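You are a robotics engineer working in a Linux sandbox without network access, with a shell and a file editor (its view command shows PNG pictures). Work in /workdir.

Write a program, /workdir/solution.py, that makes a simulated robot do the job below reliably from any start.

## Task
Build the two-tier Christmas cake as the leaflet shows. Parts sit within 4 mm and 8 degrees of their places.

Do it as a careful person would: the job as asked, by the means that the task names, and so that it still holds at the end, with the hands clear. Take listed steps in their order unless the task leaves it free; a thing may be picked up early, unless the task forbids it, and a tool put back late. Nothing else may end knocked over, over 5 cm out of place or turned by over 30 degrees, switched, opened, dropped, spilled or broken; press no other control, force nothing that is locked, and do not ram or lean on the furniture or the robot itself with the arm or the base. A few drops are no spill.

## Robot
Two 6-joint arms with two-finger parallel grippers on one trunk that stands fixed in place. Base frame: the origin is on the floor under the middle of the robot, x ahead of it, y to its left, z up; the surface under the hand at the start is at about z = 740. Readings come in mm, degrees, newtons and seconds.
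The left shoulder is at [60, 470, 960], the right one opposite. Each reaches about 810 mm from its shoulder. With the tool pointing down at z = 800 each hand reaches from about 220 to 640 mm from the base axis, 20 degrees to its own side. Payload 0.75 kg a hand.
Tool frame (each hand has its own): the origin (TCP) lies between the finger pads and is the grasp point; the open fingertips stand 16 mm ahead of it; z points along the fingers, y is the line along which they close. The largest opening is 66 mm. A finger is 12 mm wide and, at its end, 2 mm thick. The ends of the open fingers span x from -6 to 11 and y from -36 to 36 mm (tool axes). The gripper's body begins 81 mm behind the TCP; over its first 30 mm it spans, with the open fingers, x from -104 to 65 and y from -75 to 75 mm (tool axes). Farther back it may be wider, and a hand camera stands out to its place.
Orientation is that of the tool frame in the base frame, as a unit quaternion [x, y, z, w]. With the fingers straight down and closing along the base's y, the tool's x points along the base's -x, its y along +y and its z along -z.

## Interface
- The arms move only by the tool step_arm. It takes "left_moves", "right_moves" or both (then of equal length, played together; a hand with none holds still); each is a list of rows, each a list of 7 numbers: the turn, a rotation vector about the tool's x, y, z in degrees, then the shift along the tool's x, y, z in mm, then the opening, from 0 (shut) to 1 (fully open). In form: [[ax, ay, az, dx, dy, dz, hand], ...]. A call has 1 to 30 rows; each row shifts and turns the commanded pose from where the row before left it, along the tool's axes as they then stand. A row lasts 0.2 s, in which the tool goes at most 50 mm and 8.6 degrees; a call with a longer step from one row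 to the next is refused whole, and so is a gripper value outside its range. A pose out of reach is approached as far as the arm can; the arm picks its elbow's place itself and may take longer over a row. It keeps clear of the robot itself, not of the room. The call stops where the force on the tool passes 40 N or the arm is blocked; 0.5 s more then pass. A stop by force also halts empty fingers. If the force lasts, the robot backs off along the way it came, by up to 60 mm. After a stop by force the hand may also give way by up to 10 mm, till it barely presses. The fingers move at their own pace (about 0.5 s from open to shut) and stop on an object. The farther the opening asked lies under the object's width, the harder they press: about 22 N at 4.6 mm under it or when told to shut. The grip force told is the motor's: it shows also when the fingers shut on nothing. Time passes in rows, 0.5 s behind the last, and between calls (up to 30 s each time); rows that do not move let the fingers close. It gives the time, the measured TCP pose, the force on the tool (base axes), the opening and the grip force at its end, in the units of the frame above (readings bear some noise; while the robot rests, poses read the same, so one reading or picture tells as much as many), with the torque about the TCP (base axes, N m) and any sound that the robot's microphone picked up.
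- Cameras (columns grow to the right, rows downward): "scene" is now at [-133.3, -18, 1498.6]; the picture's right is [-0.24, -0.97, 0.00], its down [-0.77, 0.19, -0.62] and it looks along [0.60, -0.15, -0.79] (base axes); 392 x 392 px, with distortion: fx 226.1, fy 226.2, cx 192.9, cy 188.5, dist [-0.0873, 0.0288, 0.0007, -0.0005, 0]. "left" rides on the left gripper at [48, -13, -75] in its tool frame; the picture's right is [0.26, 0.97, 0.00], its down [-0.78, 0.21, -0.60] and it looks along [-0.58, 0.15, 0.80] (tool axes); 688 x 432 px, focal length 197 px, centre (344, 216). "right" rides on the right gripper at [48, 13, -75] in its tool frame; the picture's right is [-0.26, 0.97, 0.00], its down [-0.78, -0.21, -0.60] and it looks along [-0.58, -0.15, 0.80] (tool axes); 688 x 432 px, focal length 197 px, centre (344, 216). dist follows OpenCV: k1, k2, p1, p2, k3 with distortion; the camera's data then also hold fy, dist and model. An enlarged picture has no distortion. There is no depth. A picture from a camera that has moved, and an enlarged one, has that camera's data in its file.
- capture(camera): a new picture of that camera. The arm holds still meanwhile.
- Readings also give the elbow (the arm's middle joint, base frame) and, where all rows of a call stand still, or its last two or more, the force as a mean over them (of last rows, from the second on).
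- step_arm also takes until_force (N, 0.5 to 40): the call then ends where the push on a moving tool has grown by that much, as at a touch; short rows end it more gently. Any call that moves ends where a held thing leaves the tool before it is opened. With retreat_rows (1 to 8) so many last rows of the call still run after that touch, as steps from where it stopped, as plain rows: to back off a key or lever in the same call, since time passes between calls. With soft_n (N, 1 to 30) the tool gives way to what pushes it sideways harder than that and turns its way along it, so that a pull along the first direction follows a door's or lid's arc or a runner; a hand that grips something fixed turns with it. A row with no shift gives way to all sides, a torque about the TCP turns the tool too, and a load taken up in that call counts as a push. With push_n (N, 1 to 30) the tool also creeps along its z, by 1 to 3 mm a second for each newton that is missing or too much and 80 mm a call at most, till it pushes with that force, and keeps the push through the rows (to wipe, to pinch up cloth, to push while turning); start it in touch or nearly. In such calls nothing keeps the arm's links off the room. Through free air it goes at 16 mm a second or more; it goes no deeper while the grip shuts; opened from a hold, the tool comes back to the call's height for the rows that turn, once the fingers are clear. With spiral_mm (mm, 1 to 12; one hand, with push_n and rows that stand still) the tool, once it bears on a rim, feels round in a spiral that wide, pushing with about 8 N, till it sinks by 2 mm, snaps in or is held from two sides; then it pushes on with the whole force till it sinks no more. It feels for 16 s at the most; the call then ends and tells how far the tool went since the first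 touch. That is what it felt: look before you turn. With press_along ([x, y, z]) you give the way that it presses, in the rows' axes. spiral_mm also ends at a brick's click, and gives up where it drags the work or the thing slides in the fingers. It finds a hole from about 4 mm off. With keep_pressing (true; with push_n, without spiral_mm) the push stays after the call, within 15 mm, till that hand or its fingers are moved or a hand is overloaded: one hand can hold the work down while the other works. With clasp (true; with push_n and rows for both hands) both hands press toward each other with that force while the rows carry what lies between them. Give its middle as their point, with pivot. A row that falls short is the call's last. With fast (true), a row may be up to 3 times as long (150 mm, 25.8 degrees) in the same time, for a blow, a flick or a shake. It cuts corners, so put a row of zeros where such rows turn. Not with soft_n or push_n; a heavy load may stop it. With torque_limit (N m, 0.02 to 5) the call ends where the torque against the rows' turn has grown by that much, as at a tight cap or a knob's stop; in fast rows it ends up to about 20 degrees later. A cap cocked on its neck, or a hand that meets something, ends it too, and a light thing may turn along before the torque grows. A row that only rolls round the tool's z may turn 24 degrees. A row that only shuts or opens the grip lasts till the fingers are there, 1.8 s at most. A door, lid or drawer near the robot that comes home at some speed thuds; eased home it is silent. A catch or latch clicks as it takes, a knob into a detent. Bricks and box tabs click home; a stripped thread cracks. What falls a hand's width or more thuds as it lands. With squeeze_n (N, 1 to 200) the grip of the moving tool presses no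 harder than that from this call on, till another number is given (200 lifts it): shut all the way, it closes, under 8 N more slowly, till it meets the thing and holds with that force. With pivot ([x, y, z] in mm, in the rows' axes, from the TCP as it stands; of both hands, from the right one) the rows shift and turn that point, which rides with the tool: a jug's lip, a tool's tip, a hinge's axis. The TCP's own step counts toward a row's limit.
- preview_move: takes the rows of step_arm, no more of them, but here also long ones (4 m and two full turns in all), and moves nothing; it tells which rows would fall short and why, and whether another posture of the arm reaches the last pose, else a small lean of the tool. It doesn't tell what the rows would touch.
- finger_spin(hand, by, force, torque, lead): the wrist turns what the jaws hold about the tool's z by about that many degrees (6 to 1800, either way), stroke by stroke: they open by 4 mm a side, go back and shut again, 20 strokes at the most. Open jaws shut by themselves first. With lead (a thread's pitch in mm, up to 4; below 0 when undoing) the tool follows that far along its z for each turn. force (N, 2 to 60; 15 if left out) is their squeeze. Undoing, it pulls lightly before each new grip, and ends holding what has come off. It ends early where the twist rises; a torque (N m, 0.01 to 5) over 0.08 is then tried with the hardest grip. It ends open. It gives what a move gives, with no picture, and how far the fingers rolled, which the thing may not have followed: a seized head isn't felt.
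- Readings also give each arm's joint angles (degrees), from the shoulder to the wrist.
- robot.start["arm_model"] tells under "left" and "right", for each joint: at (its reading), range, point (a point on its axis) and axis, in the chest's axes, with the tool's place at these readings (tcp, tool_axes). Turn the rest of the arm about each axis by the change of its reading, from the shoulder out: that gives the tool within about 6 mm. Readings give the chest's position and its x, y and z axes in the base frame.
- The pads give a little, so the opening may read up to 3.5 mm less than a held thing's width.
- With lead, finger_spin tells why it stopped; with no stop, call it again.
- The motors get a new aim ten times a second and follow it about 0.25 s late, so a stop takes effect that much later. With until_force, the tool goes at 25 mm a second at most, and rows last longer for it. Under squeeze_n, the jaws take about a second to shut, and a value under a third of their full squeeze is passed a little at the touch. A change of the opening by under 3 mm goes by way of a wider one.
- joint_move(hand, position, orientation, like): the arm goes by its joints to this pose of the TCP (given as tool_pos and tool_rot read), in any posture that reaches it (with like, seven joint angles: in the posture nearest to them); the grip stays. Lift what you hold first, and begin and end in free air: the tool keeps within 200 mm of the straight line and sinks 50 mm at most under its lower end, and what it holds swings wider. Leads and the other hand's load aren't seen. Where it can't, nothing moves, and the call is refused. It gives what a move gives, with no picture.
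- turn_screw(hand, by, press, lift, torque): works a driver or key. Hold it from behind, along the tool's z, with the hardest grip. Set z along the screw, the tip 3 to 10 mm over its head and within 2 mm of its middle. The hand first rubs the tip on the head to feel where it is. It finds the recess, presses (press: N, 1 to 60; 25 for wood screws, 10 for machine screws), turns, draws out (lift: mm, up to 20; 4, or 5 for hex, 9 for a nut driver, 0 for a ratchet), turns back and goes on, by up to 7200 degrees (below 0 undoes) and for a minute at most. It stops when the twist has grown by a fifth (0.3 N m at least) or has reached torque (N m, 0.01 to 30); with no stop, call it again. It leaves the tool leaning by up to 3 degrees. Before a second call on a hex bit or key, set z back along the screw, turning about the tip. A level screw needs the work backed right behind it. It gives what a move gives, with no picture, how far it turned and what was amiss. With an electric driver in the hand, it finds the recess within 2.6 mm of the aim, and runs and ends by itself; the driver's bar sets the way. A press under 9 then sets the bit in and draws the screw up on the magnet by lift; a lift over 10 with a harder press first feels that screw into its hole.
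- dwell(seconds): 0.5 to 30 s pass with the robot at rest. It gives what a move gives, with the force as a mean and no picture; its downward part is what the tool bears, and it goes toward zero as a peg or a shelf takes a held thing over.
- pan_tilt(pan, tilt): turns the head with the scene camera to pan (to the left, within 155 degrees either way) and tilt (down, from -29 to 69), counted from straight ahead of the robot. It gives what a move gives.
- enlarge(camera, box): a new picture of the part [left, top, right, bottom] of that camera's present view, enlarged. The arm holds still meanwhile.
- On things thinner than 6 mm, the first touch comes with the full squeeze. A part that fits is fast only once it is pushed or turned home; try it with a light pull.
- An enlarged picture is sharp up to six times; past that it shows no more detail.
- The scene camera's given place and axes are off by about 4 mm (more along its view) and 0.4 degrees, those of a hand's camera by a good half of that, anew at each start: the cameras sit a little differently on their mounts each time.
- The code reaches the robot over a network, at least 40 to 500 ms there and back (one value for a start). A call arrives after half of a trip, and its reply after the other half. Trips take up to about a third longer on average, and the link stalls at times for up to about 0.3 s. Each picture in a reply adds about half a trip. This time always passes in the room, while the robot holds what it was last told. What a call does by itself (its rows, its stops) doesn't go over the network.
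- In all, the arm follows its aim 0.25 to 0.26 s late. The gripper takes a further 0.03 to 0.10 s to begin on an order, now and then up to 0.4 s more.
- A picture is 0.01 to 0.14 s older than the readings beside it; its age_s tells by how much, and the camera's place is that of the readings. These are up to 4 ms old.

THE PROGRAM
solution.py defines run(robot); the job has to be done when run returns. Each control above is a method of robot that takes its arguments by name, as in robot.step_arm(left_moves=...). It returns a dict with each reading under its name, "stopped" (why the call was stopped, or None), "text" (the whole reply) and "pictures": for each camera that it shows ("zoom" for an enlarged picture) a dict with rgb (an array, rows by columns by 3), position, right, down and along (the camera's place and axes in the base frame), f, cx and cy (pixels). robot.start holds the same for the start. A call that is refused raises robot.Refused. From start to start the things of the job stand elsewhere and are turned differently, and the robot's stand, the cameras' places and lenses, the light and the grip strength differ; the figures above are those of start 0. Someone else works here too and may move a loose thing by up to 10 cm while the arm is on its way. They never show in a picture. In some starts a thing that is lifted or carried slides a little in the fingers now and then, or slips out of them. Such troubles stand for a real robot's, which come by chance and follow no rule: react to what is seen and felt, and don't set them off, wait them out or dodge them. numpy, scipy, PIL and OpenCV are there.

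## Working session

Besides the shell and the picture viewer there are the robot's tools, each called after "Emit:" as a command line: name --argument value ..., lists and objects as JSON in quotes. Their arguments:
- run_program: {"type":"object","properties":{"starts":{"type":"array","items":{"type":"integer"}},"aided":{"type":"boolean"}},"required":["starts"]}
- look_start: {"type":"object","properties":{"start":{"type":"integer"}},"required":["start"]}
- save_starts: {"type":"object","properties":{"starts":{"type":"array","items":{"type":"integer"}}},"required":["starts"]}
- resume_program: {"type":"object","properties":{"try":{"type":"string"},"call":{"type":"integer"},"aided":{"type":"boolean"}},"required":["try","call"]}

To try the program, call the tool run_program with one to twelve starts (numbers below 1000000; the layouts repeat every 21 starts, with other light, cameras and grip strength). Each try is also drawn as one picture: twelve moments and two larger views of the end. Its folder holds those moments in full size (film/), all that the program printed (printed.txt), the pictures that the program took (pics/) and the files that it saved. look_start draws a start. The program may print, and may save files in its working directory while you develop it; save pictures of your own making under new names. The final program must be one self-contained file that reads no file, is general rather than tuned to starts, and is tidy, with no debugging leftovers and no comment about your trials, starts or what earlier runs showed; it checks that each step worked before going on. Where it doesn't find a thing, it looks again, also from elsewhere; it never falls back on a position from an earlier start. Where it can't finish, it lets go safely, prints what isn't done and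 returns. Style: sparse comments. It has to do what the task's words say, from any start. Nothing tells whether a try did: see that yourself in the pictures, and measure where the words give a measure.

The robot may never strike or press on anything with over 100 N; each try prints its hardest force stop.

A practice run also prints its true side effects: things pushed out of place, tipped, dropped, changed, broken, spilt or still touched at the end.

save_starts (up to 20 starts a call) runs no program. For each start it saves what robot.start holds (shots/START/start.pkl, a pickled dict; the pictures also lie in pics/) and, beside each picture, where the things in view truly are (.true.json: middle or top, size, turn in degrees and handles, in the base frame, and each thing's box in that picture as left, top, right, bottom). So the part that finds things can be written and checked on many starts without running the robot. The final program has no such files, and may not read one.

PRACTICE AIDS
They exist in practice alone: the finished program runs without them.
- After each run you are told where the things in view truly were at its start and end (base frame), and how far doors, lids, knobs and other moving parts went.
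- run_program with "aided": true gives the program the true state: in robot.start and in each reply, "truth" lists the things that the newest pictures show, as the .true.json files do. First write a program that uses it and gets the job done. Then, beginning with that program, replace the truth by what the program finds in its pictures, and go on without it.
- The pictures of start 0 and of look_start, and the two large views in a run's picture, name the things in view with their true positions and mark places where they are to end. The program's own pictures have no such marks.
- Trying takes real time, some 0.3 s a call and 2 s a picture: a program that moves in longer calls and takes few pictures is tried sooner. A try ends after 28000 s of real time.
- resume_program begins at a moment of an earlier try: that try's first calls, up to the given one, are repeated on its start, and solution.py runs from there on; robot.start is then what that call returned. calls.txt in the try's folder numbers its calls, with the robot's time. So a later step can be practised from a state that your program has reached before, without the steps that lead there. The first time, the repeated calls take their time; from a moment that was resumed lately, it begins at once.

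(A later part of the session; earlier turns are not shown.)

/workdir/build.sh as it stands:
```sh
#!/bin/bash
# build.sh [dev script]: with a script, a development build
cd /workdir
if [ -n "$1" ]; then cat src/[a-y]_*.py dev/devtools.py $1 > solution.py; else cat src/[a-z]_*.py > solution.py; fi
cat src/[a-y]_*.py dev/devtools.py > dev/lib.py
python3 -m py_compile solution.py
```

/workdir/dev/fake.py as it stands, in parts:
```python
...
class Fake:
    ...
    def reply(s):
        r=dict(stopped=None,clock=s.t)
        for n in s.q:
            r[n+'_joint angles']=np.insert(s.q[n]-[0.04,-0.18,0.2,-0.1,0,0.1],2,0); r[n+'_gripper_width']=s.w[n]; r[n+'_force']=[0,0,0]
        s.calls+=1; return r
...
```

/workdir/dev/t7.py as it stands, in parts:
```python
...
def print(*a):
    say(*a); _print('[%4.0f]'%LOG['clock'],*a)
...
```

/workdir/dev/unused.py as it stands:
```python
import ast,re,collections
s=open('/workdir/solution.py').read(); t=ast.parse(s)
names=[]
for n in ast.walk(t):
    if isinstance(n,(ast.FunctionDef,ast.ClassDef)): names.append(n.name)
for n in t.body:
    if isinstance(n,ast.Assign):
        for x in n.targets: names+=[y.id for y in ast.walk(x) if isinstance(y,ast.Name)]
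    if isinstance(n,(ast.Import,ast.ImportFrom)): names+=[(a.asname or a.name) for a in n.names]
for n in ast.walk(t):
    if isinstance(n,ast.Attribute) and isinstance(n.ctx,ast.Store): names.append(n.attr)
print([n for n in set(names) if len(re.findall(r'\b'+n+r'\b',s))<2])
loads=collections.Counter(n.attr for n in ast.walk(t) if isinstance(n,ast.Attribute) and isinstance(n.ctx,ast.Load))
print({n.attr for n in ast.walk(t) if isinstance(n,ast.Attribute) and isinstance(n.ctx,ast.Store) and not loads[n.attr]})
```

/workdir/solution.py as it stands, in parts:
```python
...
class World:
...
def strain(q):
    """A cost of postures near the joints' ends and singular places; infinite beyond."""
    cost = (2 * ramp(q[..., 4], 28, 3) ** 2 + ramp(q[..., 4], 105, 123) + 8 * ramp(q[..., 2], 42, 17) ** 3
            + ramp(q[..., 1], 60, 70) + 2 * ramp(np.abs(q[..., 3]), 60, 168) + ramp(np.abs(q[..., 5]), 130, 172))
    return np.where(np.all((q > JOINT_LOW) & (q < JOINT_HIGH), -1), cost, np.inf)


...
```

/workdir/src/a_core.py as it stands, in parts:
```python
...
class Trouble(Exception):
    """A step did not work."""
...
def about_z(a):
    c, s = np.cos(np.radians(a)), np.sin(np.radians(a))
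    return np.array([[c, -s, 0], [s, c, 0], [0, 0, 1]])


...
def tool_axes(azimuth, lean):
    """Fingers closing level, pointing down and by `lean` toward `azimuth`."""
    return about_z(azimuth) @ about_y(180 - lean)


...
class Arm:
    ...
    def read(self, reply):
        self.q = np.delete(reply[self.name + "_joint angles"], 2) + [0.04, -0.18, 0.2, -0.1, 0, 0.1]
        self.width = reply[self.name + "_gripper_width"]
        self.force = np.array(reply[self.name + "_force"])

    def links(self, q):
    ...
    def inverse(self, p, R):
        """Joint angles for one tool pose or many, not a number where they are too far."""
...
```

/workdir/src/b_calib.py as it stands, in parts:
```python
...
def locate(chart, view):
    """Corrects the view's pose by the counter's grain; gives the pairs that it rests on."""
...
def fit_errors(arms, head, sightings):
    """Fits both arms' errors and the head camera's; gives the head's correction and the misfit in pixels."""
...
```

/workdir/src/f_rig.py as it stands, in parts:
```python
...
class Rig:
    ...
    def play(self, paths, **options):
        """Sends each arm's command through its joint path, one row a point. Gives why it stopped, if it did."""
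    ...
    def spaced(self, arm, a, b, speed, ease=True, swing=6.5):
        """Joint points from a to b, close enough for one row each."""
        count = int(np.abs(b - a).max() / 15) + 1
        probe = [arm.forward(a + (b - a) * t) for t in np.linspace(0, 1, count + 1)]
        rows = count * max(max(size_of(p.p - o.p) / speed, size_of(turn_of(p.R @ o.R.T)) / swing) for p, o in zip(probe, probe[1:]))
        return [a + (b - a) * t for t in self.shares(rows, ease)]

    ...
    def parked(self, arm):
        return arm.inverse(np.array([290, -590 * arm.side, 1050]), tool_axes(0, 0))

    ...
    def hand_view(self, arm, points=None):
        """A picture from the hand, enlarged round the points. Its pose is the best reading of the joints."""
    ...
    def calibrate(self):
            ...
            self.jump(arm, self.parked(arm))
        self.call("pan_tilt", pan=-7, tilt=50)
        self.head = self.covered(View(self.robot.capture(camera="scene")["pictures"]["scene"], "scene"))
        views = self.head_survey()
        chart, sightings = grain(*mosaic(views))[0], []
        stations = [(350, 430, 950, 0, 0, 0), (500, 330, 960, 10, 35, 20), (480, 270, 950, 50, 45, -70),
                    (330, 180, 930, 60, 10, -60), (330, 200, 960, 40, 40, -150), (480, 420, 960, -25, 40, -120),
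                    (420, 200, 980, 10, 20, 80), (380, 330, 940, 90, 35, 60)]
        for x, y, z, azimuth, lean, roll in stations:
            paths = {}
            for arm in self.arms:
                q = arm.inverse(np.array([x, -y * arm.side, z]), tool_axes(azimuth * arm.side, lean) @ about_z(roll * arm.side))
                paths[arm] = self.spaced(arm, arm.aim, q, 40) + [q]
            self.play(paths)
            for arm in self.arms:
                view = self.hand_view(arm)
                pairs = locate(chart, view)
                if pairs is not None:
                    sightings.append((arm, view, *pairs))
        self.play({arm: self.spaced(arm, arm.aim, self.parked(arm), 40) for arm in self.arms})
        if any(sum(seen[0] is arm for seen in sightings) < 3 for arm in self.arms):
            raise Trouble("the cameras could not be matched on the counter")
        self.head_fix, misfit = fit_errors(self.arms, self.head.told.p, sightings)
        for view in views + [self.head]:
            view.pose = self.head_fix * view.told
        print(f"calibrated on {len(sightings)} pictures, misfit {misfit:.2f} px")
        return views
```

```bash
cd /workdir && python - <<'P'
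p='src/a_core.py'; s=open(p).read()
s=s.replace('''        self.force = np.array(reply[self.name + "_force"])\n''','')
open(p,'w').write(s)
p='src/f_rig.py'; s=open(p).read()
a=s.index("        for x, y, z, azimuth, lean, roll in stations:"); b=s.index("        for view in views + [self.head]:")
s=s[:a]+'''        for rise in (0, 25):
            for x, y, z, azimuth, lean, roll in stations:
                paths = {}
                for arm in self.arms:
                    R = tool_axes(azimuth * arm.side, lean) @ about_z(roll * arm.side)
                    q = arm.inverse(np.array([x, -y * arm.side, z + rise]), R)
                    paths[arm] = self.spaced(arm, arm.aim, q, 40) + [q]
                self.play(paths)
                for arm in self.arms:
                    view = self.hand_view(arm)
                    pairs = locate(chart, view)
                    if pairs is not None:
                        sightings.append((arm, view, *pairs))
            self.play({arm: self.spaced(arm, arm.aim, self.parked(arm), 40) for arm in self.arms})
            if all(sum(seen[0] is arm for seen in sightings) >= 3 for arm in self.arms):
                self.head_fix, misfit = fit_errors(self.arms, self.head.told.p, sightings)
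                if misfit < 1.5:
                    break
        else:
            raise Trouble("the cameras could not be matched on the counter")
'''+s[b:]
s=s.replace('''        print(f"calibrated on {len(sightings)} pictures, misfit {misfit:.2f} px")\n''','')
open(p,'w').write(s)
open('dev/devtools.py','a').write('''
_read=Arm.read
def read(self,reply):
    _read(self,reply); self.force=np.array(reply[self.name+"_force"])
Arm.read=read
''')
P
./build.sh; sed -n 60,178p solution.py; cat src/b_calib.py; cd dev; python - <<'P'
from sim import *
rig=Rig(types.SimpleNamespace(start=st),World())
stations = [(350, 430, 950, 0, 0, 0), (500, 330, 960, 10, 35, 20), (480, 270, 950, 50, 45, -70),(330, 180, 930, 60, 10, -60), (330, 200, 960, 40, 40, -150), (480, 420, 960, -25, 40, -120),(420, 200, 980, 10, 20, 80), (380, 330, 940, 90, 35, 60)]
for x,y,z,az,l,r in stations:
    a=rig.right; q=a.inverse(np.array([x,-y,z+25.]),tool_axes(az,l)@about_z(r)); print(q.round(),np.isfinite(strain(q)))
P
```

```text
def turn_onto(a, b):
    return turn(unit(np.cross(a, b)) * angle_between(a, b))


def tool_axes(azimuth, lean):
    """Fingers closing level, pointing down and by `lean` toward `azimuth`."""
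    return about_z(azimuth) @ about_y(180 - lean)


class Pose:
    def __init__(self, p, R=None):
        self.p = np.array(p, float)
        self.R = np.eye(3) if R is None else np.array(R, float)

    def __mul__(self, other):
        return Pose(self.p + self.R @ other.p, self.R @ other.R)

    def inv(self):
        return Pose(-self.R.T @ self.p, self.R.T)

    def at(self, points):
        return np.asarray(points, float) @ self.R.T + self.p

    def local(self, points):
        return (np.asarray(points, float) - self.p) @ self.R

    def shifted(self, by):
        return Pose(self.p + by, self.R)

    def spun(self, angle):
        return Pose(self.p, self.R @ about_z(angle))

    def turned(self, R, pivot):
        return Pose(pivot + R @ (self.p - pivot), R @ self.R)

    def toward(self, other, t):
        return Pose(self.p + t * (other.p - self.p), turn(t * turn_of(other.R @ self.R.T)) @ self.R)

    @property
    def axis(self):
        return self.R[:, 2]


STILL = Pose([0, 0, 0])


def sample(image, pixels):
    flat = np.clip(pixels.reshape(-1, 2), -5, 5000).astype(np.float32)
    padded = np.resize(flat, (len(flat) // 1024 + 1, 1024, 2))
    values = cv2.remap(image, padded, None, cv2.INTER_LINEAR)
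    return values.reshape(-1, *image.shape[2:])[:len(flat)].reshape(pixels.shape[:-1] + image.shape[2:])


class View:
    """A picture with the pinhole camera that took it."""

    def __init__(self, data, camera):
        self.rgb, self.camera = data["rgb"], camera
        self.f, self.c = data["f"], np.array([data["cx"], data["cy"]]) - 0.5
        u, _, v = np.linalg.svd(np.array([data["right"], data["down"], data["along"]]).T)
        self.told = self.pose = Pose(data["position"], u @ v)
        self.open = np.pad(np.ones(np.array(self.rgb.shape[:2]) - 4, np.uint8), 2)
        self.q, self.gains = None, np.ones(3, np.float32)

    def project(self, points, pose=None):
        p = (pose or self.pose).local(points)
        return p[..., :2] / np.maximum(p[..., 2:], 1e-3) * self.f + self.c

    def on_level(self, pixels, z):
        d = (np.asarray(pixels, float) - self.c) / self.f
        d = np.concatenate([d, np.ones_like(d[..., :1])], -1) @ self.pose.R.T
        return self.pose.p + d * (z - self.pose.p[2]) / d[..., 2:]

    def shows(self, points):
        return sample(self.open, self.project(points)) > 0

    def cover(self, pieces):
        """Marks what these convex pieces of the robot hide."""
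        for points in pieces:
            points = points[self.pose.local(points)[:, 2] > 8]
            if len(points) > 2:
                cv2.fillConvexPoly(self.open, cv2.convexHull(self.project(points).round().astype(np.int32)), 0)

    def flat(self, corner, shape, z, step=1.0):
        """The level z seen from above (rows along x, columns along y), and where it is seen."""
        K = np.array([[self.f, 0, self.c[0]], [0, self.f, self.c[1]], [0, 0, 1]])
        o = np.array([corner[0], corner[1], z]) - self.pose.p
        H = K @ self.pose.R.T @ np.array([[0, step, o[0]], [step, 0, o[1]], [0, 0, o[2]]])
        rgb = cv2.warpPerspective(self.rgb, H, shape[::-1], flags=cv2.INTER_CUBIC | cv2.WARP_INVERSE_MAP)
        seen = cv2.warpPerspective(self.open, H, shape[::-1], flags=cv2.INTER_NEAREST | cv2.WARP_INVERSE_MAP) > 0
        rows, cols = np.ogrid[:shape[0], :shape[1]]
        return rgb, seen & (H[2, 0] * cols + H[2, 1] * rows + H[2, 2] > 20)

    def soft(self):
        return cv2.GaussianBlur(self.rgb * self.gains, (0, 0), 0.6)

    def bright(self):
        return max(np.percentile(self.rgb[::3, ::3].min(2), 99.5), 130.0)


def tint(rgb, name, bright):
    """How much pixels have the named colour, from 0 to 1; `bright` is the level of white."""
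    r, g, b = np.moveaxis(rgb, -1, 0)
    high, low = np.maximum(np.maximum(r, g), b), np.minimum(np.minimum(r, g), b)
    if name == "green":
        return ramp((g - np.maximum(r, b)) / (g + 12), 0.04, 0.2)
    if name == "red":
        return ramp((r - np.maximum(g, b)) / (r + 15), 0.33, 0.55)
    if name == "wood":
        orange = (r - g) / (r + 15)
        return ramp((r - b) / (r + 15), 0.16, 0.32) * ramp(orange, 0.48, 0.36) * ramp(orange, -0.08, -0.02)
    white = ramp((high - low) / (high + 15), 0.32, 0.18) * ramp(low / bright, 0.3, 0.55)
    return {"white": white, "hole": 1 - white, "any": np.full_like(white, 0.7)}[name]


# ---------------------------------------------------------------- arms


# ---------------------------------------------------------------- calibration on the counter's grain

MAP_CORNER, MAP_SHAPE = np.array([200.0, -800.0]), (620, 1400)


def grain(rgb, seen):
    """The fine pattern of the dark grey counter, and where that counter shows."""
    soft = cv2.blur(rgb, (5, 5)).astype(np.float32)
    high, low = soft.max(2), soft.min(2)
    level = np.median(high[seen]) if seen.any() else 0
    stone = (seen & (high - low < 0.4 * high + 6) & (high < max(2.2 * level, 130))).astype(np.float32)
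    log = np.log(cv2.cvtColor(rgb, cv2.COLOR_RGB2GRAY).astype(np.float32) + 12)
    mean = cv2.GaussianBlur(log * stone, (0, 0), 4) / (cv2.GaussianBlur(stone, (0, 0), 4) + 1e-3)
    return np.clip((cv2.GaussianBlur(log, (0, 0), 0.9) - mean) * stone, -0.4, 0.4), stone


def mosaic(views, z=COUNTER, corner=MAP_CORNER, shape=MAP_SHAPE, step=1.0):
    rgb, seen = np.zeros((*shape, 3), np.uint8), np.zeros(shape, bool)
    for view in views:
        part, where = view.flat(corner, shape, z, step)
        rgb[where] = part[where]
        seen |= where
    return rgb, seen


def match_grain(chart, view, reach, half=14, spacing=20):
    """Pairs of a place on the charted counter and the pixel of the view that shows it."""
    fine, stone = grain(*view.flat(MAP_CORNER, MAP_SHAPE, COUNTER))
    size = (2 * half + 1,) * 2
    usable = (cv2.blur(stone, size) > 0.97) & (cv2.blur((np.abs(fine) > 0.015).astype(np.float32), size) > 0.5)
    m, here, there = half + reach, [], []
    for r, c in itertools.product(range(m, MAP_SHAPE[0] - m, spacing), range(m, MAP_SHAPE[1] - m, spacing)):
        if not usable[r, c]:
            continue
        s = cv2.matchTemplate(chart[r - m:r + m + 1, c - m:c + m + 1],
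                              fine[r - half:r + half + 1, c - half:c + half + 1], cv2.TM_CCORR_NORMED)
        _, best, _, (j, i) = cv2.minMaxLoc(s)
        if best > 0.42 and min(i, j) > 0 and max(i, j) < 2 * reach:
            di = (s[i + 1, j] - s[i - 1, j]) / (4 * best - 2 * s[i + 1, j] - 2 * s[i - 1, j] + 1e-9)
            dj = (s[i, j + 1] - s[i, j - 1]) / (4 * best - 2 * s[i, j + 1] - 2 * s[i, j - 1] + 1e-9)
            here.append([r, c])
            there.append([r + i + di - reach, c + j + dj - reach])
    if len(here) < 15:
        return None
    here, there = np.array(here, float), np.array(there)
    _, agree = cv2.findHomography(here, there, cv2.RANSAC, 2.5 if reach > 10 else 1.2)
    if agree is None or agree.sum() < 15:
        return None
    here, there = (np.insert(p[agree.ravel() > 0] + MAP_CORNER, 2, COUNTER, axis=1) for p in (here, there))
    return there, view.project(here)


def locate(chart, view):
    """Corrects the view's pose by the counter's grain; gives the pairs that it rests on."""
    for reach in (42, 8, 3):
        pairs = match_grain(chart, view, reach)
        if pairs is None:
            return None

        def moved(x):
            return Pose(view.pose.p + x[3:], turn(x[:3]) @ view.pose.R)

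        fit = least_squares(lambda x: (view.project(pairs[0], moved(x)) - pairs[1]).ravel(), np.zeros(6),
                            loss="soft_l1", f_scale=0.4, x_scale=[0.3] * 3 + [1] * 3)
        view.pose = moved(fit.x)
    keep = np.linspace(0, len(pairs[0]) - 1, min(len(pairs[0]), 70)).astype(int)
    return pairs[0][keep], pairs[1][keep]


def fit_errors(arms, head, sightings):
    """Fits both arms' errors and the head camera's; gives the head's correction and the misfit in pixels."""
    n = len(ARM_DOUBT)
    doubt = np.concatenate([ARM_DOUBT, ARM_DOUBT, [0.4, 0.4, 0.3, 3, 3, 5]])

    def head_correction(x):
        R = turn(x[2 * n:2 * n + 3])
        return Pose(head + x[2 * n + 3:] - R @ head, R)

    def misfit(x):
        x = x * doubt
        for i, arm in enumerate(arms):
            arm.set_errors(x[i * n:i * n + n])
        fix, out = head_correction(x), []
        eye = fix.at(head)
        for arm, view, places, pixels in sightings:
            rays = fix.at(places) - eye
            places = eye + rays * (COUNTER - eye[2]) / rays[:, 2:]
            out.append((view.project(places, arm.true_pose(view.q) * arm.eye) - pixels).ravel())
        return np.concatenate(out)

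    x = least_squares(lambda x: np.concatenate([misfit(x), 0.7 * x]), np.zeros(len(doubt)), loss="soft_l1").x
    return head_correction(x * doubt), np.sqrt(np.mean(misfit(x) ** 2))
[  8. -10. 118.  -0.  72.   8.] True
[ 20.   2. 110. -10.  34.  37.] True
[  16.    3.  115.   49.   32. -140.] True
[ 46.   4. 106.   3.  60. -75.] True
[  48.  -15.  130.  -11.   25. -134.] True
[ 19.  -2. 117. -41.  42. -50.] True
[ 41.   7.  94. -12.  62. 115.] True
[  5.  -1. 118.  39.  66. -42.] True
```

```bash
cd /workdir && ./build.sh && python dev/unused.py && python -c "import solution" && cp solution.py final_v1.py && md5sum solution.py
```

```text
['__mul__']
set()
fc708daa2bbf7033847eb25e7cc67309  solution.py
```

Emit:
run_program --starts '[100,101,102,103,104,105,106,107,108,109,110,111]'

```text
start 100: the program ran to its end; ended at 1821 s after 1206 calls; force stops 0; side effects: none; picture: runs/028_start100/film.png
truly, at the start (base frame, mm): large iced cake middle [530.0, -167.0, 778.0], turned -90.0 degrees; cake dowel middle [572.0, 152.0, 807.0], turned -91.0 degrees; cake pillar middle [653.0, 67.0, 752.0], turned -101.0 degrees; sugar fir middle [659.0, 145.0, 748.0], turned 54.0 degrees; cake candle middle [361.0, 154.0, 776.0], turned -90.0 degrees; cake dowel middle [572.0, 100.0, 807.0], turned -91.0 degrees; cake pillar middle [434.0, 23.0, 783.0], turned -91.0 degrees; sugar fir middle [360.0, 219.0, 762.0], turned -171.0 degrees; cake candle middle [360.0, 102.0, 776.0], turned -90.0 degrees; cake dowel middle [571.0, 48.0, 807.0], turned -91.0 degrees; cake pillar middle [314.0, 219.0, 765.0], turned -89.0 degrees; sugar fir middle [259.0, -5.0, 748.0], turned 85.0 degrees; cake candle middle [362.0, 52.0, 776.0], turned -91.0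 degrees; cake dowel middle [571.0, -4.0, 807.0], turned -91.0 degrees; cake pillar middle [631.0, 191.0, 765.0], turned 126.0 degrees; sugar fir middle [350.0, -96.0, 762.0], turned -27.0 degrees
truly, at the end (base frame, mm): large iced cake middle [530.0, -167.0, 778.0], turned -90.0 degrees; cake pillar middle [489.0, -208.0, 841.0], turned 83.0 degrees; sugar fir middle [488.0, -207.0, 893.0], turned -146.0 degrees; cake candle middle [513.0, -185.0, 936.0], turned -76.0 degrees; sugar fir middle [572.0, -207.0, 893.0], turned -138.0 degrees; cake candle middle [513.0, -148.0, 936.0], turned -45.0 degrees; cake pillar middle [572.0, -208.0, 841.0], turned -83.0 degrees; sugar fir middle [491.0, -126.0, 893.0], turned -101.0 degrees; cake candle middle [550.0, -184.0, 936.0], turned -125.0 degrees; cake pillar middle [489.0, -127.0, 841.0], turned 55.0 degrees; sugar fir middle [572.0, -126.0, 893.0], turned 77.0 degrees; cake candle middle [550.0, -148.0, 936.0], turned -88.0 degrees; tier plate middle [531.0, -166.0, 878.0], turned 90.0 degrees; small iced cake middle [532.0, -167.0, 896.0], turned -179.0 degrees; little fruit cake middle [573.0, 643.0, 783.0], turned -13.0 degrees; plate board middle [470.0, -412.0, 749.0], turned -93.0 degrees
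trying again: the candle does not go on
trying again: the candle does not go on
the cake is built

start 101: the program ran to its end; ended at 1652 s after 1127 calls; force stops 0; side effects: none; picture: runs/028_start101/film.png
truly, at the start (base frame, mm): large iced cake middle [501.0, -162.0, 778.0], turned -95.0 degrees; cake dowel middle [550.0, 158.0, 807.0], turned -90.0 degrees; cake pillar middle [516.0, 232.0, 752.0], turned 166.0 degrees; sugar fir middle [366.0, 225.0, 762.0], turned 51.0 degrees; cake candle middle [338.0, 158.0, 776.0], turned -90.0 degrees; cake dowel middle [550.0, 106.0, 807.0], turned -90.0 degrees; cake pillar middle [615.0, 132.0, 765.0], turned -45.0 degrees; sugar fir middle [281.0, 105.0, 762.0], turned -9.0 degrees; cake candle middle [338.0, 107.0, 776.0], turned -90.0 degrees; cake dowel middle [550.0, 54.0, 807.0], turned -90.0 degrees; cake pillar middle [282.0, 25.0, 765.0], turned 140.0 degrees; sugar fir middle [584.0, 10.0, 780.0], turned 49.0 degrees; cake candle middle [340.0, 56.0, 776.0], turned -90.0 degrees; cake dowel middle [550.0, 2.0, 807.0], turned -90.0 degrees; cake pillar middle [483.0, 152.0, 783.0], turned 128.0 degrees; sugar fir middle [397.0, 100.0, 780.0], turned 89.0 degrees
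truly, at the end (base frame, mm): large iced cake middle [501.0, -162.0, 778.0], turned -95.0 degrees; cake pillar middle [456.0, -199.0, 841.0], turned -53.0 degrees; sugar fir middle [455.0, -198.0, 893.0], turned 178.0 degrees; cake candle middle [482.0, -179.0, 936.0], turned -64.0 degrees; cake pillar middle [464.0, -117.0, 841.0], turned -95.0 degrees; cake candle middle [485.0, -142.0, 936.0], turned -68.0 degrees; sugar fir middle [463.0, -116.0, 893.0], turned 29.0 degrees; cake candle middle [520.0, -181.0, 936.0], turned -139.0 degrees; sugar fir middle [538.0, -206.0, 893.0], turned 148.0 degrees; cake candle middle [521.0, -144.0, 936.0], turned -80.0 degrees; tier plate middle [501.0, -161.0, 878.0], turned -5.0 degrees; small iced cake middle [502.0, -162.0, 896.0], turned -94.0 degrees; plate board middle [423.0, -432.0, 749.0], turned -81.0 degrees; little fruit cake middle [573.0, 643.0, 783.0], turned -13.0 degrees; little fruit cake middle [573.0, 727.0, 783.0], turned -90.0 degrees; apple juice pipette middle [548.0, 330.0, 777.0], turned -90.0 degrees
the cake is built

start 102: the program ran to its end; ended at 2264 s after 1252 calls; force stops 0; side effects: none; picture: runs/028_start102/film.png
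truly, at the start (base frame, mm): large iced cake middle [570.0, -231.0, 778.0], turned -89.0 degrees; cake dowel middle [600.0, 108.0, 807.0], turned -90.0 degrees; cake pillar middle [333.0, 77.0, 765.0], turned -118.0 degrees; sugar fir middle [341.0, -120.0, 762.0], turned 132.0 degrees; cake candle middle [388.0, 108.0, 776.0], turned -90.0 degrees; cake dowel middle [600.0, 56.0, 807.0], turned -90.0 degrees; cake pillar middle [623.0, 167.0, 765.0], turned 29.0 degrees; sugar fir middle [393.0, 171.0, 762.0], turned 5.0 degrees; cake candle middle [388.0, 56.0, 776.0], turned -90.0 degrees; cake dowel middle [600.0, 4.0, 807.0], turned -90.0 degrees; cake pillar middle [558.0, 198.0, 765.0], turned 63.0 degrees; sugar fir middle [567.0, 9.0, 780.0], turned -161.0 degrees; cake candle middle [390.0, 6.0, 776.0], turned -90.0 degrees; cake dowel middle [600.0, -48.0, 807.0], turned -90.0 degrees; cake pillar middle [313.0, -13.0, 765.0], turned -146.0 degrees; sugar fir middle [448.0, 121.0, 780.0], turned 7.0 degrees
truly, at the end (base frame, mm): large iced cake middle [570.0, -231.0, 778.0], turned -89.0 degrees; sugar fir middle [611.0, -187.0, 893.0], turned 22.0 degrees; cake candle middle [555.0, -248.0, 936.0], turned -59.0 degrees; cake pillar middle [530.0, -272.0, 841.0], turned -6.0 degrees; sugar fir middle [531.0, -271.0, 893.0], turned -6.0 degrees; cake candle middle [550.0, -212.0, 936.0], turned -131.0 degrees; cake pillar middle [528.0, -190.0, 841.0], turned 129.0 degrees; sugar fir middle [613.0, -268.0, 893.0], turned -94.0 degrees; cake candle middle [592.0, -243.0, 936.0], turned -115.0 degrees; sugar fir middle [529.0, -189.0, 893.0], turned -125.0 degrees; cake candle middle [586.0, -207.0, 936.0], turned -100.0 degrees; tier plate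 middle [571.0, -228.0, 878.0], turned 2.0 degrees; small iced cake middle [571.0, -228.0, 896.0], turned 8.0 degrees; plate board middle [519.0, -534.0, 749.0], turned -110.0 degrees; little fruit cake middle [623.0, 593.0, 783.0], turned -13.0 degrees; little fruit cake middle [623.0, 677.0, 783.0], turned -90.0 degrees
the cake is built

start 103: the program ran to its end; ended at 1929 s after 1183 calls; force stops 0; side effects: none; picture: runs/028_start103/film.png
truly, at the start (base frame, mm): large iced cake middle [517.0, -108.0, 778.0], turned -93.0 degrees; cake dowel middle [550.0, 208.0, 807.0], turned -90.0 degrees; cake pillar middle [615.0, 137.0, 765.0], turned 139.0 degrees; sugar fir middle [288.0, 247.0, 762.0], turned 169.0 degrees; cake candle middle [338.0, 208.0, 776.0], turned -90.0 degrees; cake dowel middle [550.0, 156.0, 807.0], turned -90.0 degrees; cake pillar middle [426.0, 170.0, 783.0], turned 147.0 degrees; sugar fir middle [586.0, 187.0, 780.0], turned -74.0 degrees; cake candle middle [338.0, 156.0, 776.0], turned -90.0 degrees; cake dowel middle [550.0, 104.0, 807.0], turned -90.0 degrees; cake pillar middle [274.0, 8.0, 752.0], turned 113.0 degrees; sugar fir middle [276.0, 144.0, 762.0], turned -35.0 degrees; cake candle middle [340.0, 106.0, 776.0], turned -90.0 degrees; cake dowel middle [550.0, 52.0, 807.0], turned -90.0 degrees; cake pillar middle [536.0, 291.0, 765.0], turned -124.0 degrees; sugar fir middle [281.0, 84.0, 762.0], turned -97.0 degrees
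truly, at the end (base frame, mm): large iced cake middle [517.0, -108.0, 778.0], turned -93.0 degrees; cake pillar middle [473.0, -148.0, 841.0], turned 85.0 degrees; sugar fir middle [478.0, -64.0, 893.0], turned -14.0 degrees; cake candle middle [499.0, -125.0, 936.0], turned -106.0 degrees; cake pillar middle [477.0, -65.0, 841.0], turned -4.0 degrees; sugar fir middle [557.0, -152.0, 893.0], turned 60.0 degrees; cake candle middle [500.0, -89.0, 936.0], turned -69.0 degrees; sugar fir middle [474.0, -147.0, 893.0], turned -11.0 degrees; cake candle middle [536.0, -126.0, 936.0], turned -137.0 degrees; tier plate middle [517.0, -108.0, 878.0], turned 87.0 degrees; small iced cake middle [518.0, -108.0, 896.0], turned -2.0 degrees; plate board middle [453.0, -430.0, 749.0], turned -78.0 degrees; little fruit cake middle [573.0, 693.0, 783.0], turned -13.0 degrees; apple juice pipette middle [548.0, 380.0, 777.0], turned -90.0 degrees; little fruit cake middle [573.0, 777.0, 783.0], turned -90.0 degrees; four cup tin middle [615.0, 525.0, 753.0], turned -90.0 degrees
the cake is built

start 104: the program ran to its end; ended at 1227 s after 643 calls; force stops 0; side effects: none; picture: runs/028_start104/film.png
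truly, at the start (base frame, mm): large iced cake middle [517.0, -157.0, 778.0], turned -93.0 degrees; cake dowel middle [550.0, 158.0, 807.0], turned -90.0 degrees; cake pillar middle [638.0, 118.0, 765.0], turned -42.0 degrees; sugar fir middle [405.0, 117.0, 780.0], turned -94.0 degrees; cake candle middle [338.0, 158.0, 776.0], turned -90.0 degrees; cake dowel middle [550.0, 106.0, 807.0], turned -90.0 degrees; cake pillar middle [491.0, 167.0, 783.0], turned 92.0 degrees; sugar fir middle [435.0, 227.0, 762.0], turned -79.0 degrees; cake candle middle [338.0, 106.0, 776.0], turned -90.0 degrees; cake dowel middle [550.0, 54.0, 807.0], turned -90.0 degrees; cake pillar middle [272.0, 40.0, 765.0], turned 58.0 degrees; sugar fir middle [627.0, 205.0, 762.0], turned 142.0 degrees; cake candle middle [340.0, 56.0, 776.0], turned -90.0 degrees; cake dowel middle [550.0, 2.0, 807.0], turned -90.0 degrees; cake pillar middle [293.0, 208.0, 765.0], turned 90.0 degrees; sugar fir middle [494.0, 41.0, 780.0], turned 52.0 degrees
truly, at the end (base frame, mm): large iced cake middle [517.0, -157.0, 778.0], turned -93.0 degrees; cake dowel middle [556.0, -200.0, 820.0], turned -108.0 degrees; cake pillar middle [638.0, 118.0, 765.0], turned -42.0 degrees; sugar fir middle [405.0, 117.0, 780.0], turned -94.0 degrees; cake dowel middle [478.0, -114.0, 820.0], turned -148.0 degrees; cake pillar middle [491.0, 167.0, 783.0], turned 92.0 degrees; sugar fir middle [435.0, 227.0, 762.0], turned -79.0 degrees; cake dowel middle [550.0, 54.0, 807.0], turned -90.0 degrees; cake pillar middle [272.0, 40.0, 765.0], turned 58.0 degrees; sugar fir middle [627.0, 205.0, 762.0], turned 142.0 degrees; cake dowel middle [560.0, -119.0, 820.0], turned -99.0 degrees; cake pillar middle [293.0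, 208.0, 765.0], turned 90.0 degrees; sugar fir middle [494.0, 41.0, 780.0], turned 52.0 degrees; tier plate middle [512.0, -444.0, 770.0], turned 144.0 degrees; small iced cake middle [297.0, -194.0, 765.0], turned -140.0 degrees; plate board middle [463.0, -444.0, 749.0], turned -74.0 degrees
trying again: no dowel can be reached
trying again: no dowel can be reached
trying again: no dowel can be reached
trying again: no dowel can be reached
trying again: no dowel can be reached
trying again: no dowel can be reached
trying again: no dowel can be reached
trying again: no dowel can be reached
trying again: no dowel can be reached
trying again: no dowel can be reached
stopping: a dowel could not be put in its place
not in place: 1 tier plate, 1 small cake, 1 dowel, 4 candle, 4 fir, 4 pillar

start 105: the program ran to its end; ended at 1933 s after 1249 calls; force stops 0; side effects: none; picture: runs/028_start105/film.png
truly, at the start (base frame, mm): large iced cake middle [486.0, -165.0, 778.0], turned -93.0 degrees; cake dowel middle [550.0, 158.0, 807.0], turned -90.0 degrees; cake pillar middle [633.0, 94.0, 765.0], turned -99.0 degrees; sugar fir middle [269.0, 214.0, 762.0], turned 161.0 degrees; cake candle middle [338.0, 158.0, 776.0], turned -90.0 degrees; cake dowel middle [550.0, 106.0, 807.0], turned -90.0 degrees; cake pillar middle [359.0, 238.0, 752.0], turned -10.0 degrees; sugar fir middle [511.0, 239.0, 748.0], turned 45.0 degrees; cake candle middle [338.0, 106.0, 776.0], turned -90.0 degrees; cake dowel middle [550.0, 54.0, 807.0], turned -90.0 degrees; cake pillar middle [620.0, 178.0, 765.0], turned 33.0 degrees; sugar fir middle [598.0, 224.0, 762.0], turned -168.0 degrees; cake candle middle [340.0, 56.0, 776.0], turned -90.0 degrees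; cake dowel middle [550.0, 2.0, 807.0], turned -90.0 degrees; cake pillar middle [491.0, 95.0, 783.0], turned -172.0 degrees; sugar fir middle [557.0, 215.0, 762.0], turned -169.0 degrees
truly, at the end (base frame, mm): large iced cake middle [487.0, -165.0, 778.0], turned -93.0 degrees; cake candle middle [468.0, -183.0, 936.0], turned -66.0 degrees; cake pillar middle [448.0, -120.0, 841.0], turned 114.0 degrees; sugar fir middle [444.0, -202.0, 893.0], turned -150.0 degrees; cake candle middle [470.0, -145.0, 936.0], turned -28.0 degrees; cake pillar middle [443.0, -202.0, 841.0], turned 107.0 degrees; sugar fir middle [525.0, -207.0, 893.0], turned 123.0 degrees; cake candle middle [505.0, -184.0, 936.0], turned -119.0 degrees; sugar fir middle [448.0, -121.0, 893.0], turned -118.0 degrees; cake candle middle [506.0, -147.0, 936.0], turned -88.0 degrees; tier plate middle [487.0, -163.0, 878.0], turned 87.0 degrees; small iced cake middle [487.0, -165.0, 896.0], turned -3.0 degrees; plate board middle [479.0, -458.0, 749.0], turned -86.0 degrees; little fruit cake middle [573.0, 643.0, 783.0], turned -13.0 degrees; little fruit cake middle [573.0, 727.0, 783.0], turned -90.0 degrees
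trying again: a pillar is not where it was
the cake is built

start 106: the program ran to its end; ended at 3637 s after 2112 calls; force stops 0; side effects: none; picture: runs/028_start106/film.png
truly, at the start (base frame, mm): large iced cake middle [547.0, -105.0, 778.0], turned -92.0 degrees; cake dowel middle [600.0, 208.0, 807.0], turned -90.0 degrees; cake pillar middle [334.0, 61.0, 765.0], turned 116.0 degrees; sugar fir middle [516.0, 299.0, 762.0], turned 133.0 degrees; cake candle middle [388.0, 208.0, 776.0], turned -90.0 degrees; cake dowel middle [600.0, 156.0, 807.0], turned -90.0 degrees; cake pillar middle [379.0, 302.0, 765.0], turned -134.0 degrees; sugar fir middle [319.0, 223.0, 762.0], turned 77.0 degrees; cake candle middle [388.0, 156.0, 776.0], turned -90.0 degrees; cake dowel middle [600.0, 104.0, 807.0], turned -90.0 degrees; cake pillar middle [485.0, 211.0, 783.0], turned -20.0 degrees; sugar fir middle [661.0, 241.0, 762.0], turned -50.0 degrees; cake candle middle [390.0, 106.0, 776.0], turned -90.0 degrees; cake dowel middle [600.0, 52.0, 807.0], turned -90.0 degrees; cake pillar middle [550.0, 95.0, 783.0], turned 5.0 degrees; sugar fir middle [320.0, 136.0, 762.0], turned 107.0 degrees
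truly, at the end (base frame, mm): large iced cake middle [548.0, -106.0, 778.0], turned -92.0 degrees; cake pillar middle [587.0, -148.0, 841.0], turned 149.0 degrees; sugar fir middle [588.0, -149.0, 891.0], turned 92.0 degrees; cake pillar middle [508.0, -146.0, 841.0], turned 67.0 degrees; sugar fir middle [509.0, -146.0, 891.0], turned -85.0 degrees; cake candle middle [578.0, -49.0, 823.0], turned 110.0 degrees; sugar fir middle [508.0, -63.0, 891.0], turned -117.0 degrees; cake candle middle [566.0, -91.0, 881.0], turned -52.0 degrees; cake pillar middle [509.0, -64.0, 841.0], turned 18.0 degrees; cake candle middle [523.0, -77.0, 872.0], turned 111.0 degrees; tier plate middle [505.0, -509.0, 770.0], turned 80.0 degrees; small iced cake middle [547.0, -108.0, 841.0], turned 87.0 degrees; plate board middle [514.0, -423.0, 749.0], turned -95.0 degrees; little fruit cake middle [623.0, 693.0, 783.0], turned -13.0 degrees
trying again: no tier plate can be reached
trying again: the large cake is not where it was
trying again: no fir can be reached
trying again: no fir can be reached
trying again: no fir can be reached
trying again: no fir can be reached
trying again: no fir can be reached
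trying again: the large cake is not where it was
trying again: the candle did not stay where it was put
trying again: the candle did not stay where it was put
trying again: the candle did not stay where it was put
trying again: the candle did not stay where it was put
trying again: the candle did not stay where it was put
trying again: the candle did not stay where it was put
trying again: no candle can be reached
trying again: no candle can be reached
trying again: no candle can be reached
stopping: a candle could not be put in its place
not in place: 4 candle

start 107: the program ran to its end; ended at 2058 s after 1264 calls; force stops 0; side effects: none; picture: runs/028_start107/film.png
truly, at the start (base frame, mm): large iced cake middle [545.0, -164.0, 778.0], turned -84.0 degrees; cake dowel middle [600.0, 158.0, 807.0], turned -90.0 degrees; cake pillar middle [616.0, 234.0, 765.0], turned -55.0 degrees; sugar fir middle [421.0, 234.0, 762.0], turned -62.0 degrees; cake candle middle [388.0, 158.0, 776.0], turned -90.0 degrees; cake dowel middle [600.0, 106.0, 807.0], turned -90.0 degrees; cake pillar middle [521.0, 144.0, 783.0], turned -54.0 degrees; sugar fir middle [356.0, 244.0, 762.0], turned 147.0 degrees; cake candle middle [388.0, 106.0, 776.0], turned -90.0 degrees; cake dowel middle [600.0, 54.0, 807.0], turned -90.0 degrees; cake pillar middle [674.0, 198.0, 765.0], turned -26.0 degrees; sugar fir middle [473.0, 249.0, 762.0], turned 80.0 degrees; cake candle middle [390.0, 56.0, 776.0], turned -90.0 degrees; cake dowel middle [600.0, 2.0, 807.0], turned -90.0 degrees; cake pillar middle [440.0, 109.0, 783.0], turned -60.0 degrees; sugar fir middle [397.0, -98.0, 762.0], turned 100.0 degrees
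truly, at the end (base frame, mm): large iced cake middle [545.0, -164.0, 778.0], turned -84.0 degrees; cake pillar middle [499.0, -127.0, 841.0], turned -166.0 degrees; sugar fir middle [499.0, -127.0, 893.0], turned 11.0 degrees; cake candle middle [528.0, -183.0, 936.0], turned -129.0 degrees; sugar fir middle [508.0, -209.0, 893.0], turned -143.0 degrees; cake candle middle [526.0, -146.0, 936.0], turned -152.0 degrees; cake pillar middle [509.0, -209.0, 841.0], turned 153.0 degrees; sugar fir middle [589.0, -199.0, 893.0], turned 9.0 degrees; cake candle middle [562.0, -144.0, 936.0], turned 170.0 degrees; cake candle middle [564.0, -181.0, 936.0], turned -41.0 degrees; tier plate middle [544.0, -164.0, 878.0], turned 6.0 degrees; small iced cake middle [545.0, -164.0, 896.0], turned 94.0 degrees; plate board middle [466.0, -427.0, 749.0], turned -86.0 degrees; little fruit cake middle [623.0, 643.0, 783.0], turned -13.0 degrees; little fruit cake middle [623.0, 727.0, 783.0], turned -90.0 degrees
trying again: a fir is not where it was
the cake is built

start 108: the program ran to its end; ended at 1777 s after 1178 calls; force stops 0; side effects: none; picture: runs/028_start108/film.png
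truly, at the start (base frame, mm): large iced cake middle [579.0, -210.0, 778.0], turned -90.0 degrees; cake dowel middle [600.0, 108.0, 807.0], turned -90.0 degrees; cake pillar middle [677.0, 160.0, 765.0], turned -35.0 degrees; sugar fir middle [400.0, 183.0, 762.0], turned 163.0 degrees; cake candle middle [388.0, 108.0, 776.0], turned -90.0 degrees; cake dowel middle [600.0, 56.0, 807.0], turned -90.0 degrees; cake pillar middle [508.0, -2.0, 783.0], turned 88.0 degrees; sugar fir middle [447.0, -2.0, 780.0], turned 92.0 degrees; cake candle middle [388.0, 56.0, 776.0], turned -90.0 degrees; cake dowel middle [600.0, 4.0, 807.0], turned -90.0 degrees; cake pillar middle [374.0, -106.0, 765.0], turned -114.0 degrees; sugar fir middle [533.0, 164.0, 762.0], turned -24.0 degrees; cake candle middle [390.0, 6.0, 776.0], turned -90.0 degrees; cake dowel middle [600.0, -48.0, 807.0], turned -90.0 degrees; cake pillar middle [537.0, 207.0, 765.0], turned -4.0 degrees; sugar fir middle [312.0, 7.0, 762.0], turned 108.0 degrees
truly, at the end (base frame, mm): large iced cake middle [579.0, -210.0, 778.0], turned -90.0 degrees; cake pillar middle [537.0, -169.0, 841.0], turned -88.0 degrees; sugar fir middle [538.0, -169.0, 893.0], turned 69.0 degrees; cake candle middle [563.0, -230.0, 936.0], turned -102.0 degrees; sugar fir middle [620.0, -167.0, 893.0], turned 28.0 degrees; cake candle middle [560.0, -193.0, 936.0], turned -130.0 degrees; cake pillar middle [620.0, -250.0, 841.0], turned -179.0 degrees; sugar fir middle [539.0, -251.0, 893.0], turned -85.0 degrees; cake candle middle [599.0, -227.0, 936.0], turned -131.0 degrees; cake pillar middle [537.0, -251.0, 841.0], turned 142.0 degrees; cake candle middle [596.0, -190.0, 936.0], turned -119.0 degrees; tier plate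 middle [579.0, -209.0, 878.0], turned 91.0 degrees; small iced cake middle [579.0, -210.0, 896.0], turned 5.0 degrees; plate board middle [525.0, -540.0, 749.0], turned -96.0 degrees; little fruit cake middle [623.0, 593.0, 783.0], turned -13.0 degrees; little fruit cake middle [623.0, 677.0, 783.0], turned -90.0 degrees
the cake is built

start 109: the program ran to its end; ended at 1808 s after 1201 calls; force stops 0; side effects: none; picture: runs/028_start109/film.png
truly, at the start (base frame, mm): large iced cake middle [566.0, -272.0, 778.0], turned -95.0 degrees; cake dowel middle [600.0, 58.0, 807.0], turned -90.0 degrees; cake pillar middle [412.0, 114.0, 765.0], turned -157.0 degrees; sugar fir middle [329.0, 13.0, 762.0], turned -71.0 degrees; cake candle middle [388.0, 58.0, 776.0], turned -90.0 degrees; cake dowel middle [600.0, 6.0, 807.0], turned -90.0 degrees; cake pillar middle [551.0, 34.0, 783.0], turned -101.0 degrees; sugar fir middle [317.0, 59.0, 762.0], turned 72.0 degrees; cake candle middle [388.0, 6.0, 776.0], turned -90.0 degrees; cake dowel middle [600.0, -46.0, 807.0], turned -90.0 degrees; cake pillar middle [327.0, -102.0, 765.0], turned 95.0 degrees; sugar fir middle [601.0, 142.0, 762.0], turned -60.0 degrees; cake candle middle [390.0, -44.0, 776.0], turned -90.0 degrees; cake dowel middle [600.0, -98.0, 807.0], turned -90.0 degrees; cake pillar middle [634.0, -31.0, 783.0], turned -168.0 degrees; sugar fir middle [456.0, 113.0, 762.0], turned -83.0 degrees
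truly, at the end (base frame, mm): large iced cake middle [566.0, -272.0, 778.0], turned -95.0 degrees; cake pillar middle [522.0, -311.0, 841.0], turned -174.0 degrees; cake candle middle [587.0, -256.0, 936.0], turned -58.0 degrees; sugar fir middle [611.0, -234.0, 893.0], turned 43.0 degrees; cake candle middle [550.0, -255.0, 936.0], turned -115.0 degrees; sugar fir middle [524.0, -312.0, 893.0], turned -57.0 degrees; cake candle middle [586.0, -292.0, 936.0], turned -115.0 degrees; cake pillar middle [529.0, -228.0, 841.0], turned 103.0 degrees; sugar fir middle [529.0, -229.0, 893.0], turned -172.0 degrees; cake candle middle [551.0, -292.0, 936.0], turned -70.0 degrees; tier plate middle [568.0, -273.0, 878.0], turned 177.0 degrees; small iced cake middle [569.0, -273.0, 896.0], turned 180.0 degrees; plate board middle [516.0, -573.0, 749.0], turned -78.0 degrees; little fruit cake middle [623.0, 627.0, 783.0], turned -90.0 degrees; little fruit cake middle [623.0, 543.0, 783.0], turned -13.0 degrees
the cake is built

start 110: the program ran to its end; ended at 1933 s after 1185 calls; force stops 0; side effects: none; picture: runs/028_start110/film.png
truly, at the start (base frame, mm): large iced cake middle [569.0, -209.0, 778.0], turned -94.0 degrees; cake dowel middle [600.0, 108.0, 807.0], turned -90.0 degrees; cake pillar middle [396.0, -115.0, 765.0], turned 84.0 degrees; sugar fir middle [405.0, 194.0, 748.0], turned -140.0 degrees; cake candle middle [388.0, 108.0, 776.0], turned -90.0 degrees; cake dowel middle [600.0, 56.0, 807.0], turned -90.0 degrees; cake pillar middle [555.0, -30.0, 783.0], turned -124.0 degrees; sugar fir middle [532.0, 178.0, 762.0], turned -93.0 degrees; cake candle middle [388.0, 56.0, 776.0], turned -90.0 degrees; cake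 dowel middle [600.0, 4.0, 807.0], turned -90.0 degrees; cake pillar middle [339.0, 151.0, 765.0], turned 145.0 degrees; sugar fir middle [584.0, 161.0, 762.0], turned 106.0 degrees; cake candle middle [390.0, 6.0, 776.0], turned -90.0 degrees; cake dowel middle [600.0, -48.0, 807.0], turned -90.0 degrees; cake pillar middle [446.0, -30.0, 783.0], turned -166.0 degrees; sugar fir middle [314.0, 21.0, 762.0], turned 45.0 degrees
truly, at the end (base frame, mm): large iced cake middle [569.0, -208.0, 778.0], turned -94.0 degrees; cake pillar middle [531.0, -164.0, 841.0], turned 36.0 degrees; sugar fir middle [530.0, -166.0, 893.0], turned -25.0 degrees; cake candle middle [550.0, -227.0, 936.0], turned -54.0 degrees; sugar fir middle [608.0, -253.0, 893.0], turned 125.0 degrees; cake candle middle [552.0, -190.0, 936.0], turned -50.0 degrees; cake pillar middle [526.0, -246.0, 841.0], turned -167.0 degrees; sugar fir middle [527.0, -247.0, 893.0], turned 98.0 degrees; cake candle middle [589.0, -192.0, 936.0], turned -127.0 degrees; sugar fir middle [613.0, -171.0, 893.0], turned -26.0 degrees; cake candle middle [586.0, -229.0, 936.0], turned -57.0 degrees; tier plate middle [570.0, -208.0, 878.0], turned 176.0 degrees; small iced cake middle [569.0, -210.0, 896.0], turned -93.0 degrees; plate board middle [467.0, -481.0, 749.0], turned -94.0 degrees; little fruit cake middle [623.0, 593.0, 783.0], turned -13.0 degrees; little fruit cake middle [623.0, 677.0, 783.0], turned -90.0 degrees
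the cake is built

start 111: the program ran to its end; ended at 2120 s after 1268 calls; force stops 0; side effects: none; picture: runs/028_start111/film.png
truly, at the start (base frame, mm): large iced cake middle [553.0, -226.0, 778.0], turned -95.0 degrees; cake dowel middle [600.0, 108.0, 807.0], turned -90.0 degrees; cake pillar middle [506.0, 205.0, 765.0], turned -132.0 degrees; sugar fir middle [317.0, 37.0, 762.0], turned -25.0 degrees; cake candle middle [388.0, 108.0, 776.0], turned -90.0 degrees; cake dowel middle [600.0, 56.0, 807.0], turned -90.0 degrees; cake pillar middle [622.0, 186.0, 765.0], turned -106.0 degrees; sugar fir middle [330.0, 167.0, 762.0], turned -143.0 degrees; cake candle middle [388.0, 56.0, 776.0], turned -90.0 degrees; cake dowel middle [600.0, 4.0, 807.0], turned -90.0 degrees; cake pillar middle [438.0, 0.0, 783.0], turned -89.0 degrees; sugar fir middle [416.0, 171.0, 762.0], turned -91.0 degrees; cake candle middle [390.0, 6.0, 776.0], turned -90.0 degrees; cake dowel middle [600.0, -48.0, 807.0], turned -90.0 degrees; cake pillar middle [472.0, 100.0, 783.0], turned -143.0 degrees; sugar fir middle [659.0, -50.0, 762.0], turned 18.0 degrees
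truly, at the end (base frame, mm): large iced cake middle [553.0, -226.0, 778.0], turned -95.0 degrees; cake pillar middle [514.0, -181.0, 841.0], turned -104.0 degrees; sugar fir middle [597.0, -189.0, 893.0], turned -41.0 degrees; cake candle middle [534.0, -243.0, 936.0], turned -67.0 degrees; cake pillar middle [509.0, -264.0, 841.0], turned 148.0 degrees; sugar fir middle [589.0, -271.0, 893.0], turned -90.0 degrees; cake candle middle [535.0, -207.0, 936.0], turned -48.0 degrees; sugar fir middle [513.0, -182.0, 893.0], turned 130.0 degrees; cake candle middle [571.0, -208.0, 936.0], turned -127.0 degrees; sugar fir middle [510.0, -264.0, 893.0], turned 49.0 degrees; cake candle middle [571.0, -245.0, 936.0], turned -47.0 degrees; tier plate middle [552.0, -226.0, 878.0], turned 86.0 degrees; small iced cake middle [552.0, -226.0, 896.0], turned -92.0 degrees; plate board middle [482.0, -488.0, 749.0], turned -85.0 degrees; little fruit cake middle [623.0, 593.0, 783.0], turned -13.0 degrees; little fruit cake middle [623.0, 677.0, 783.0], turned -90.0 degrees
the cake is built
```

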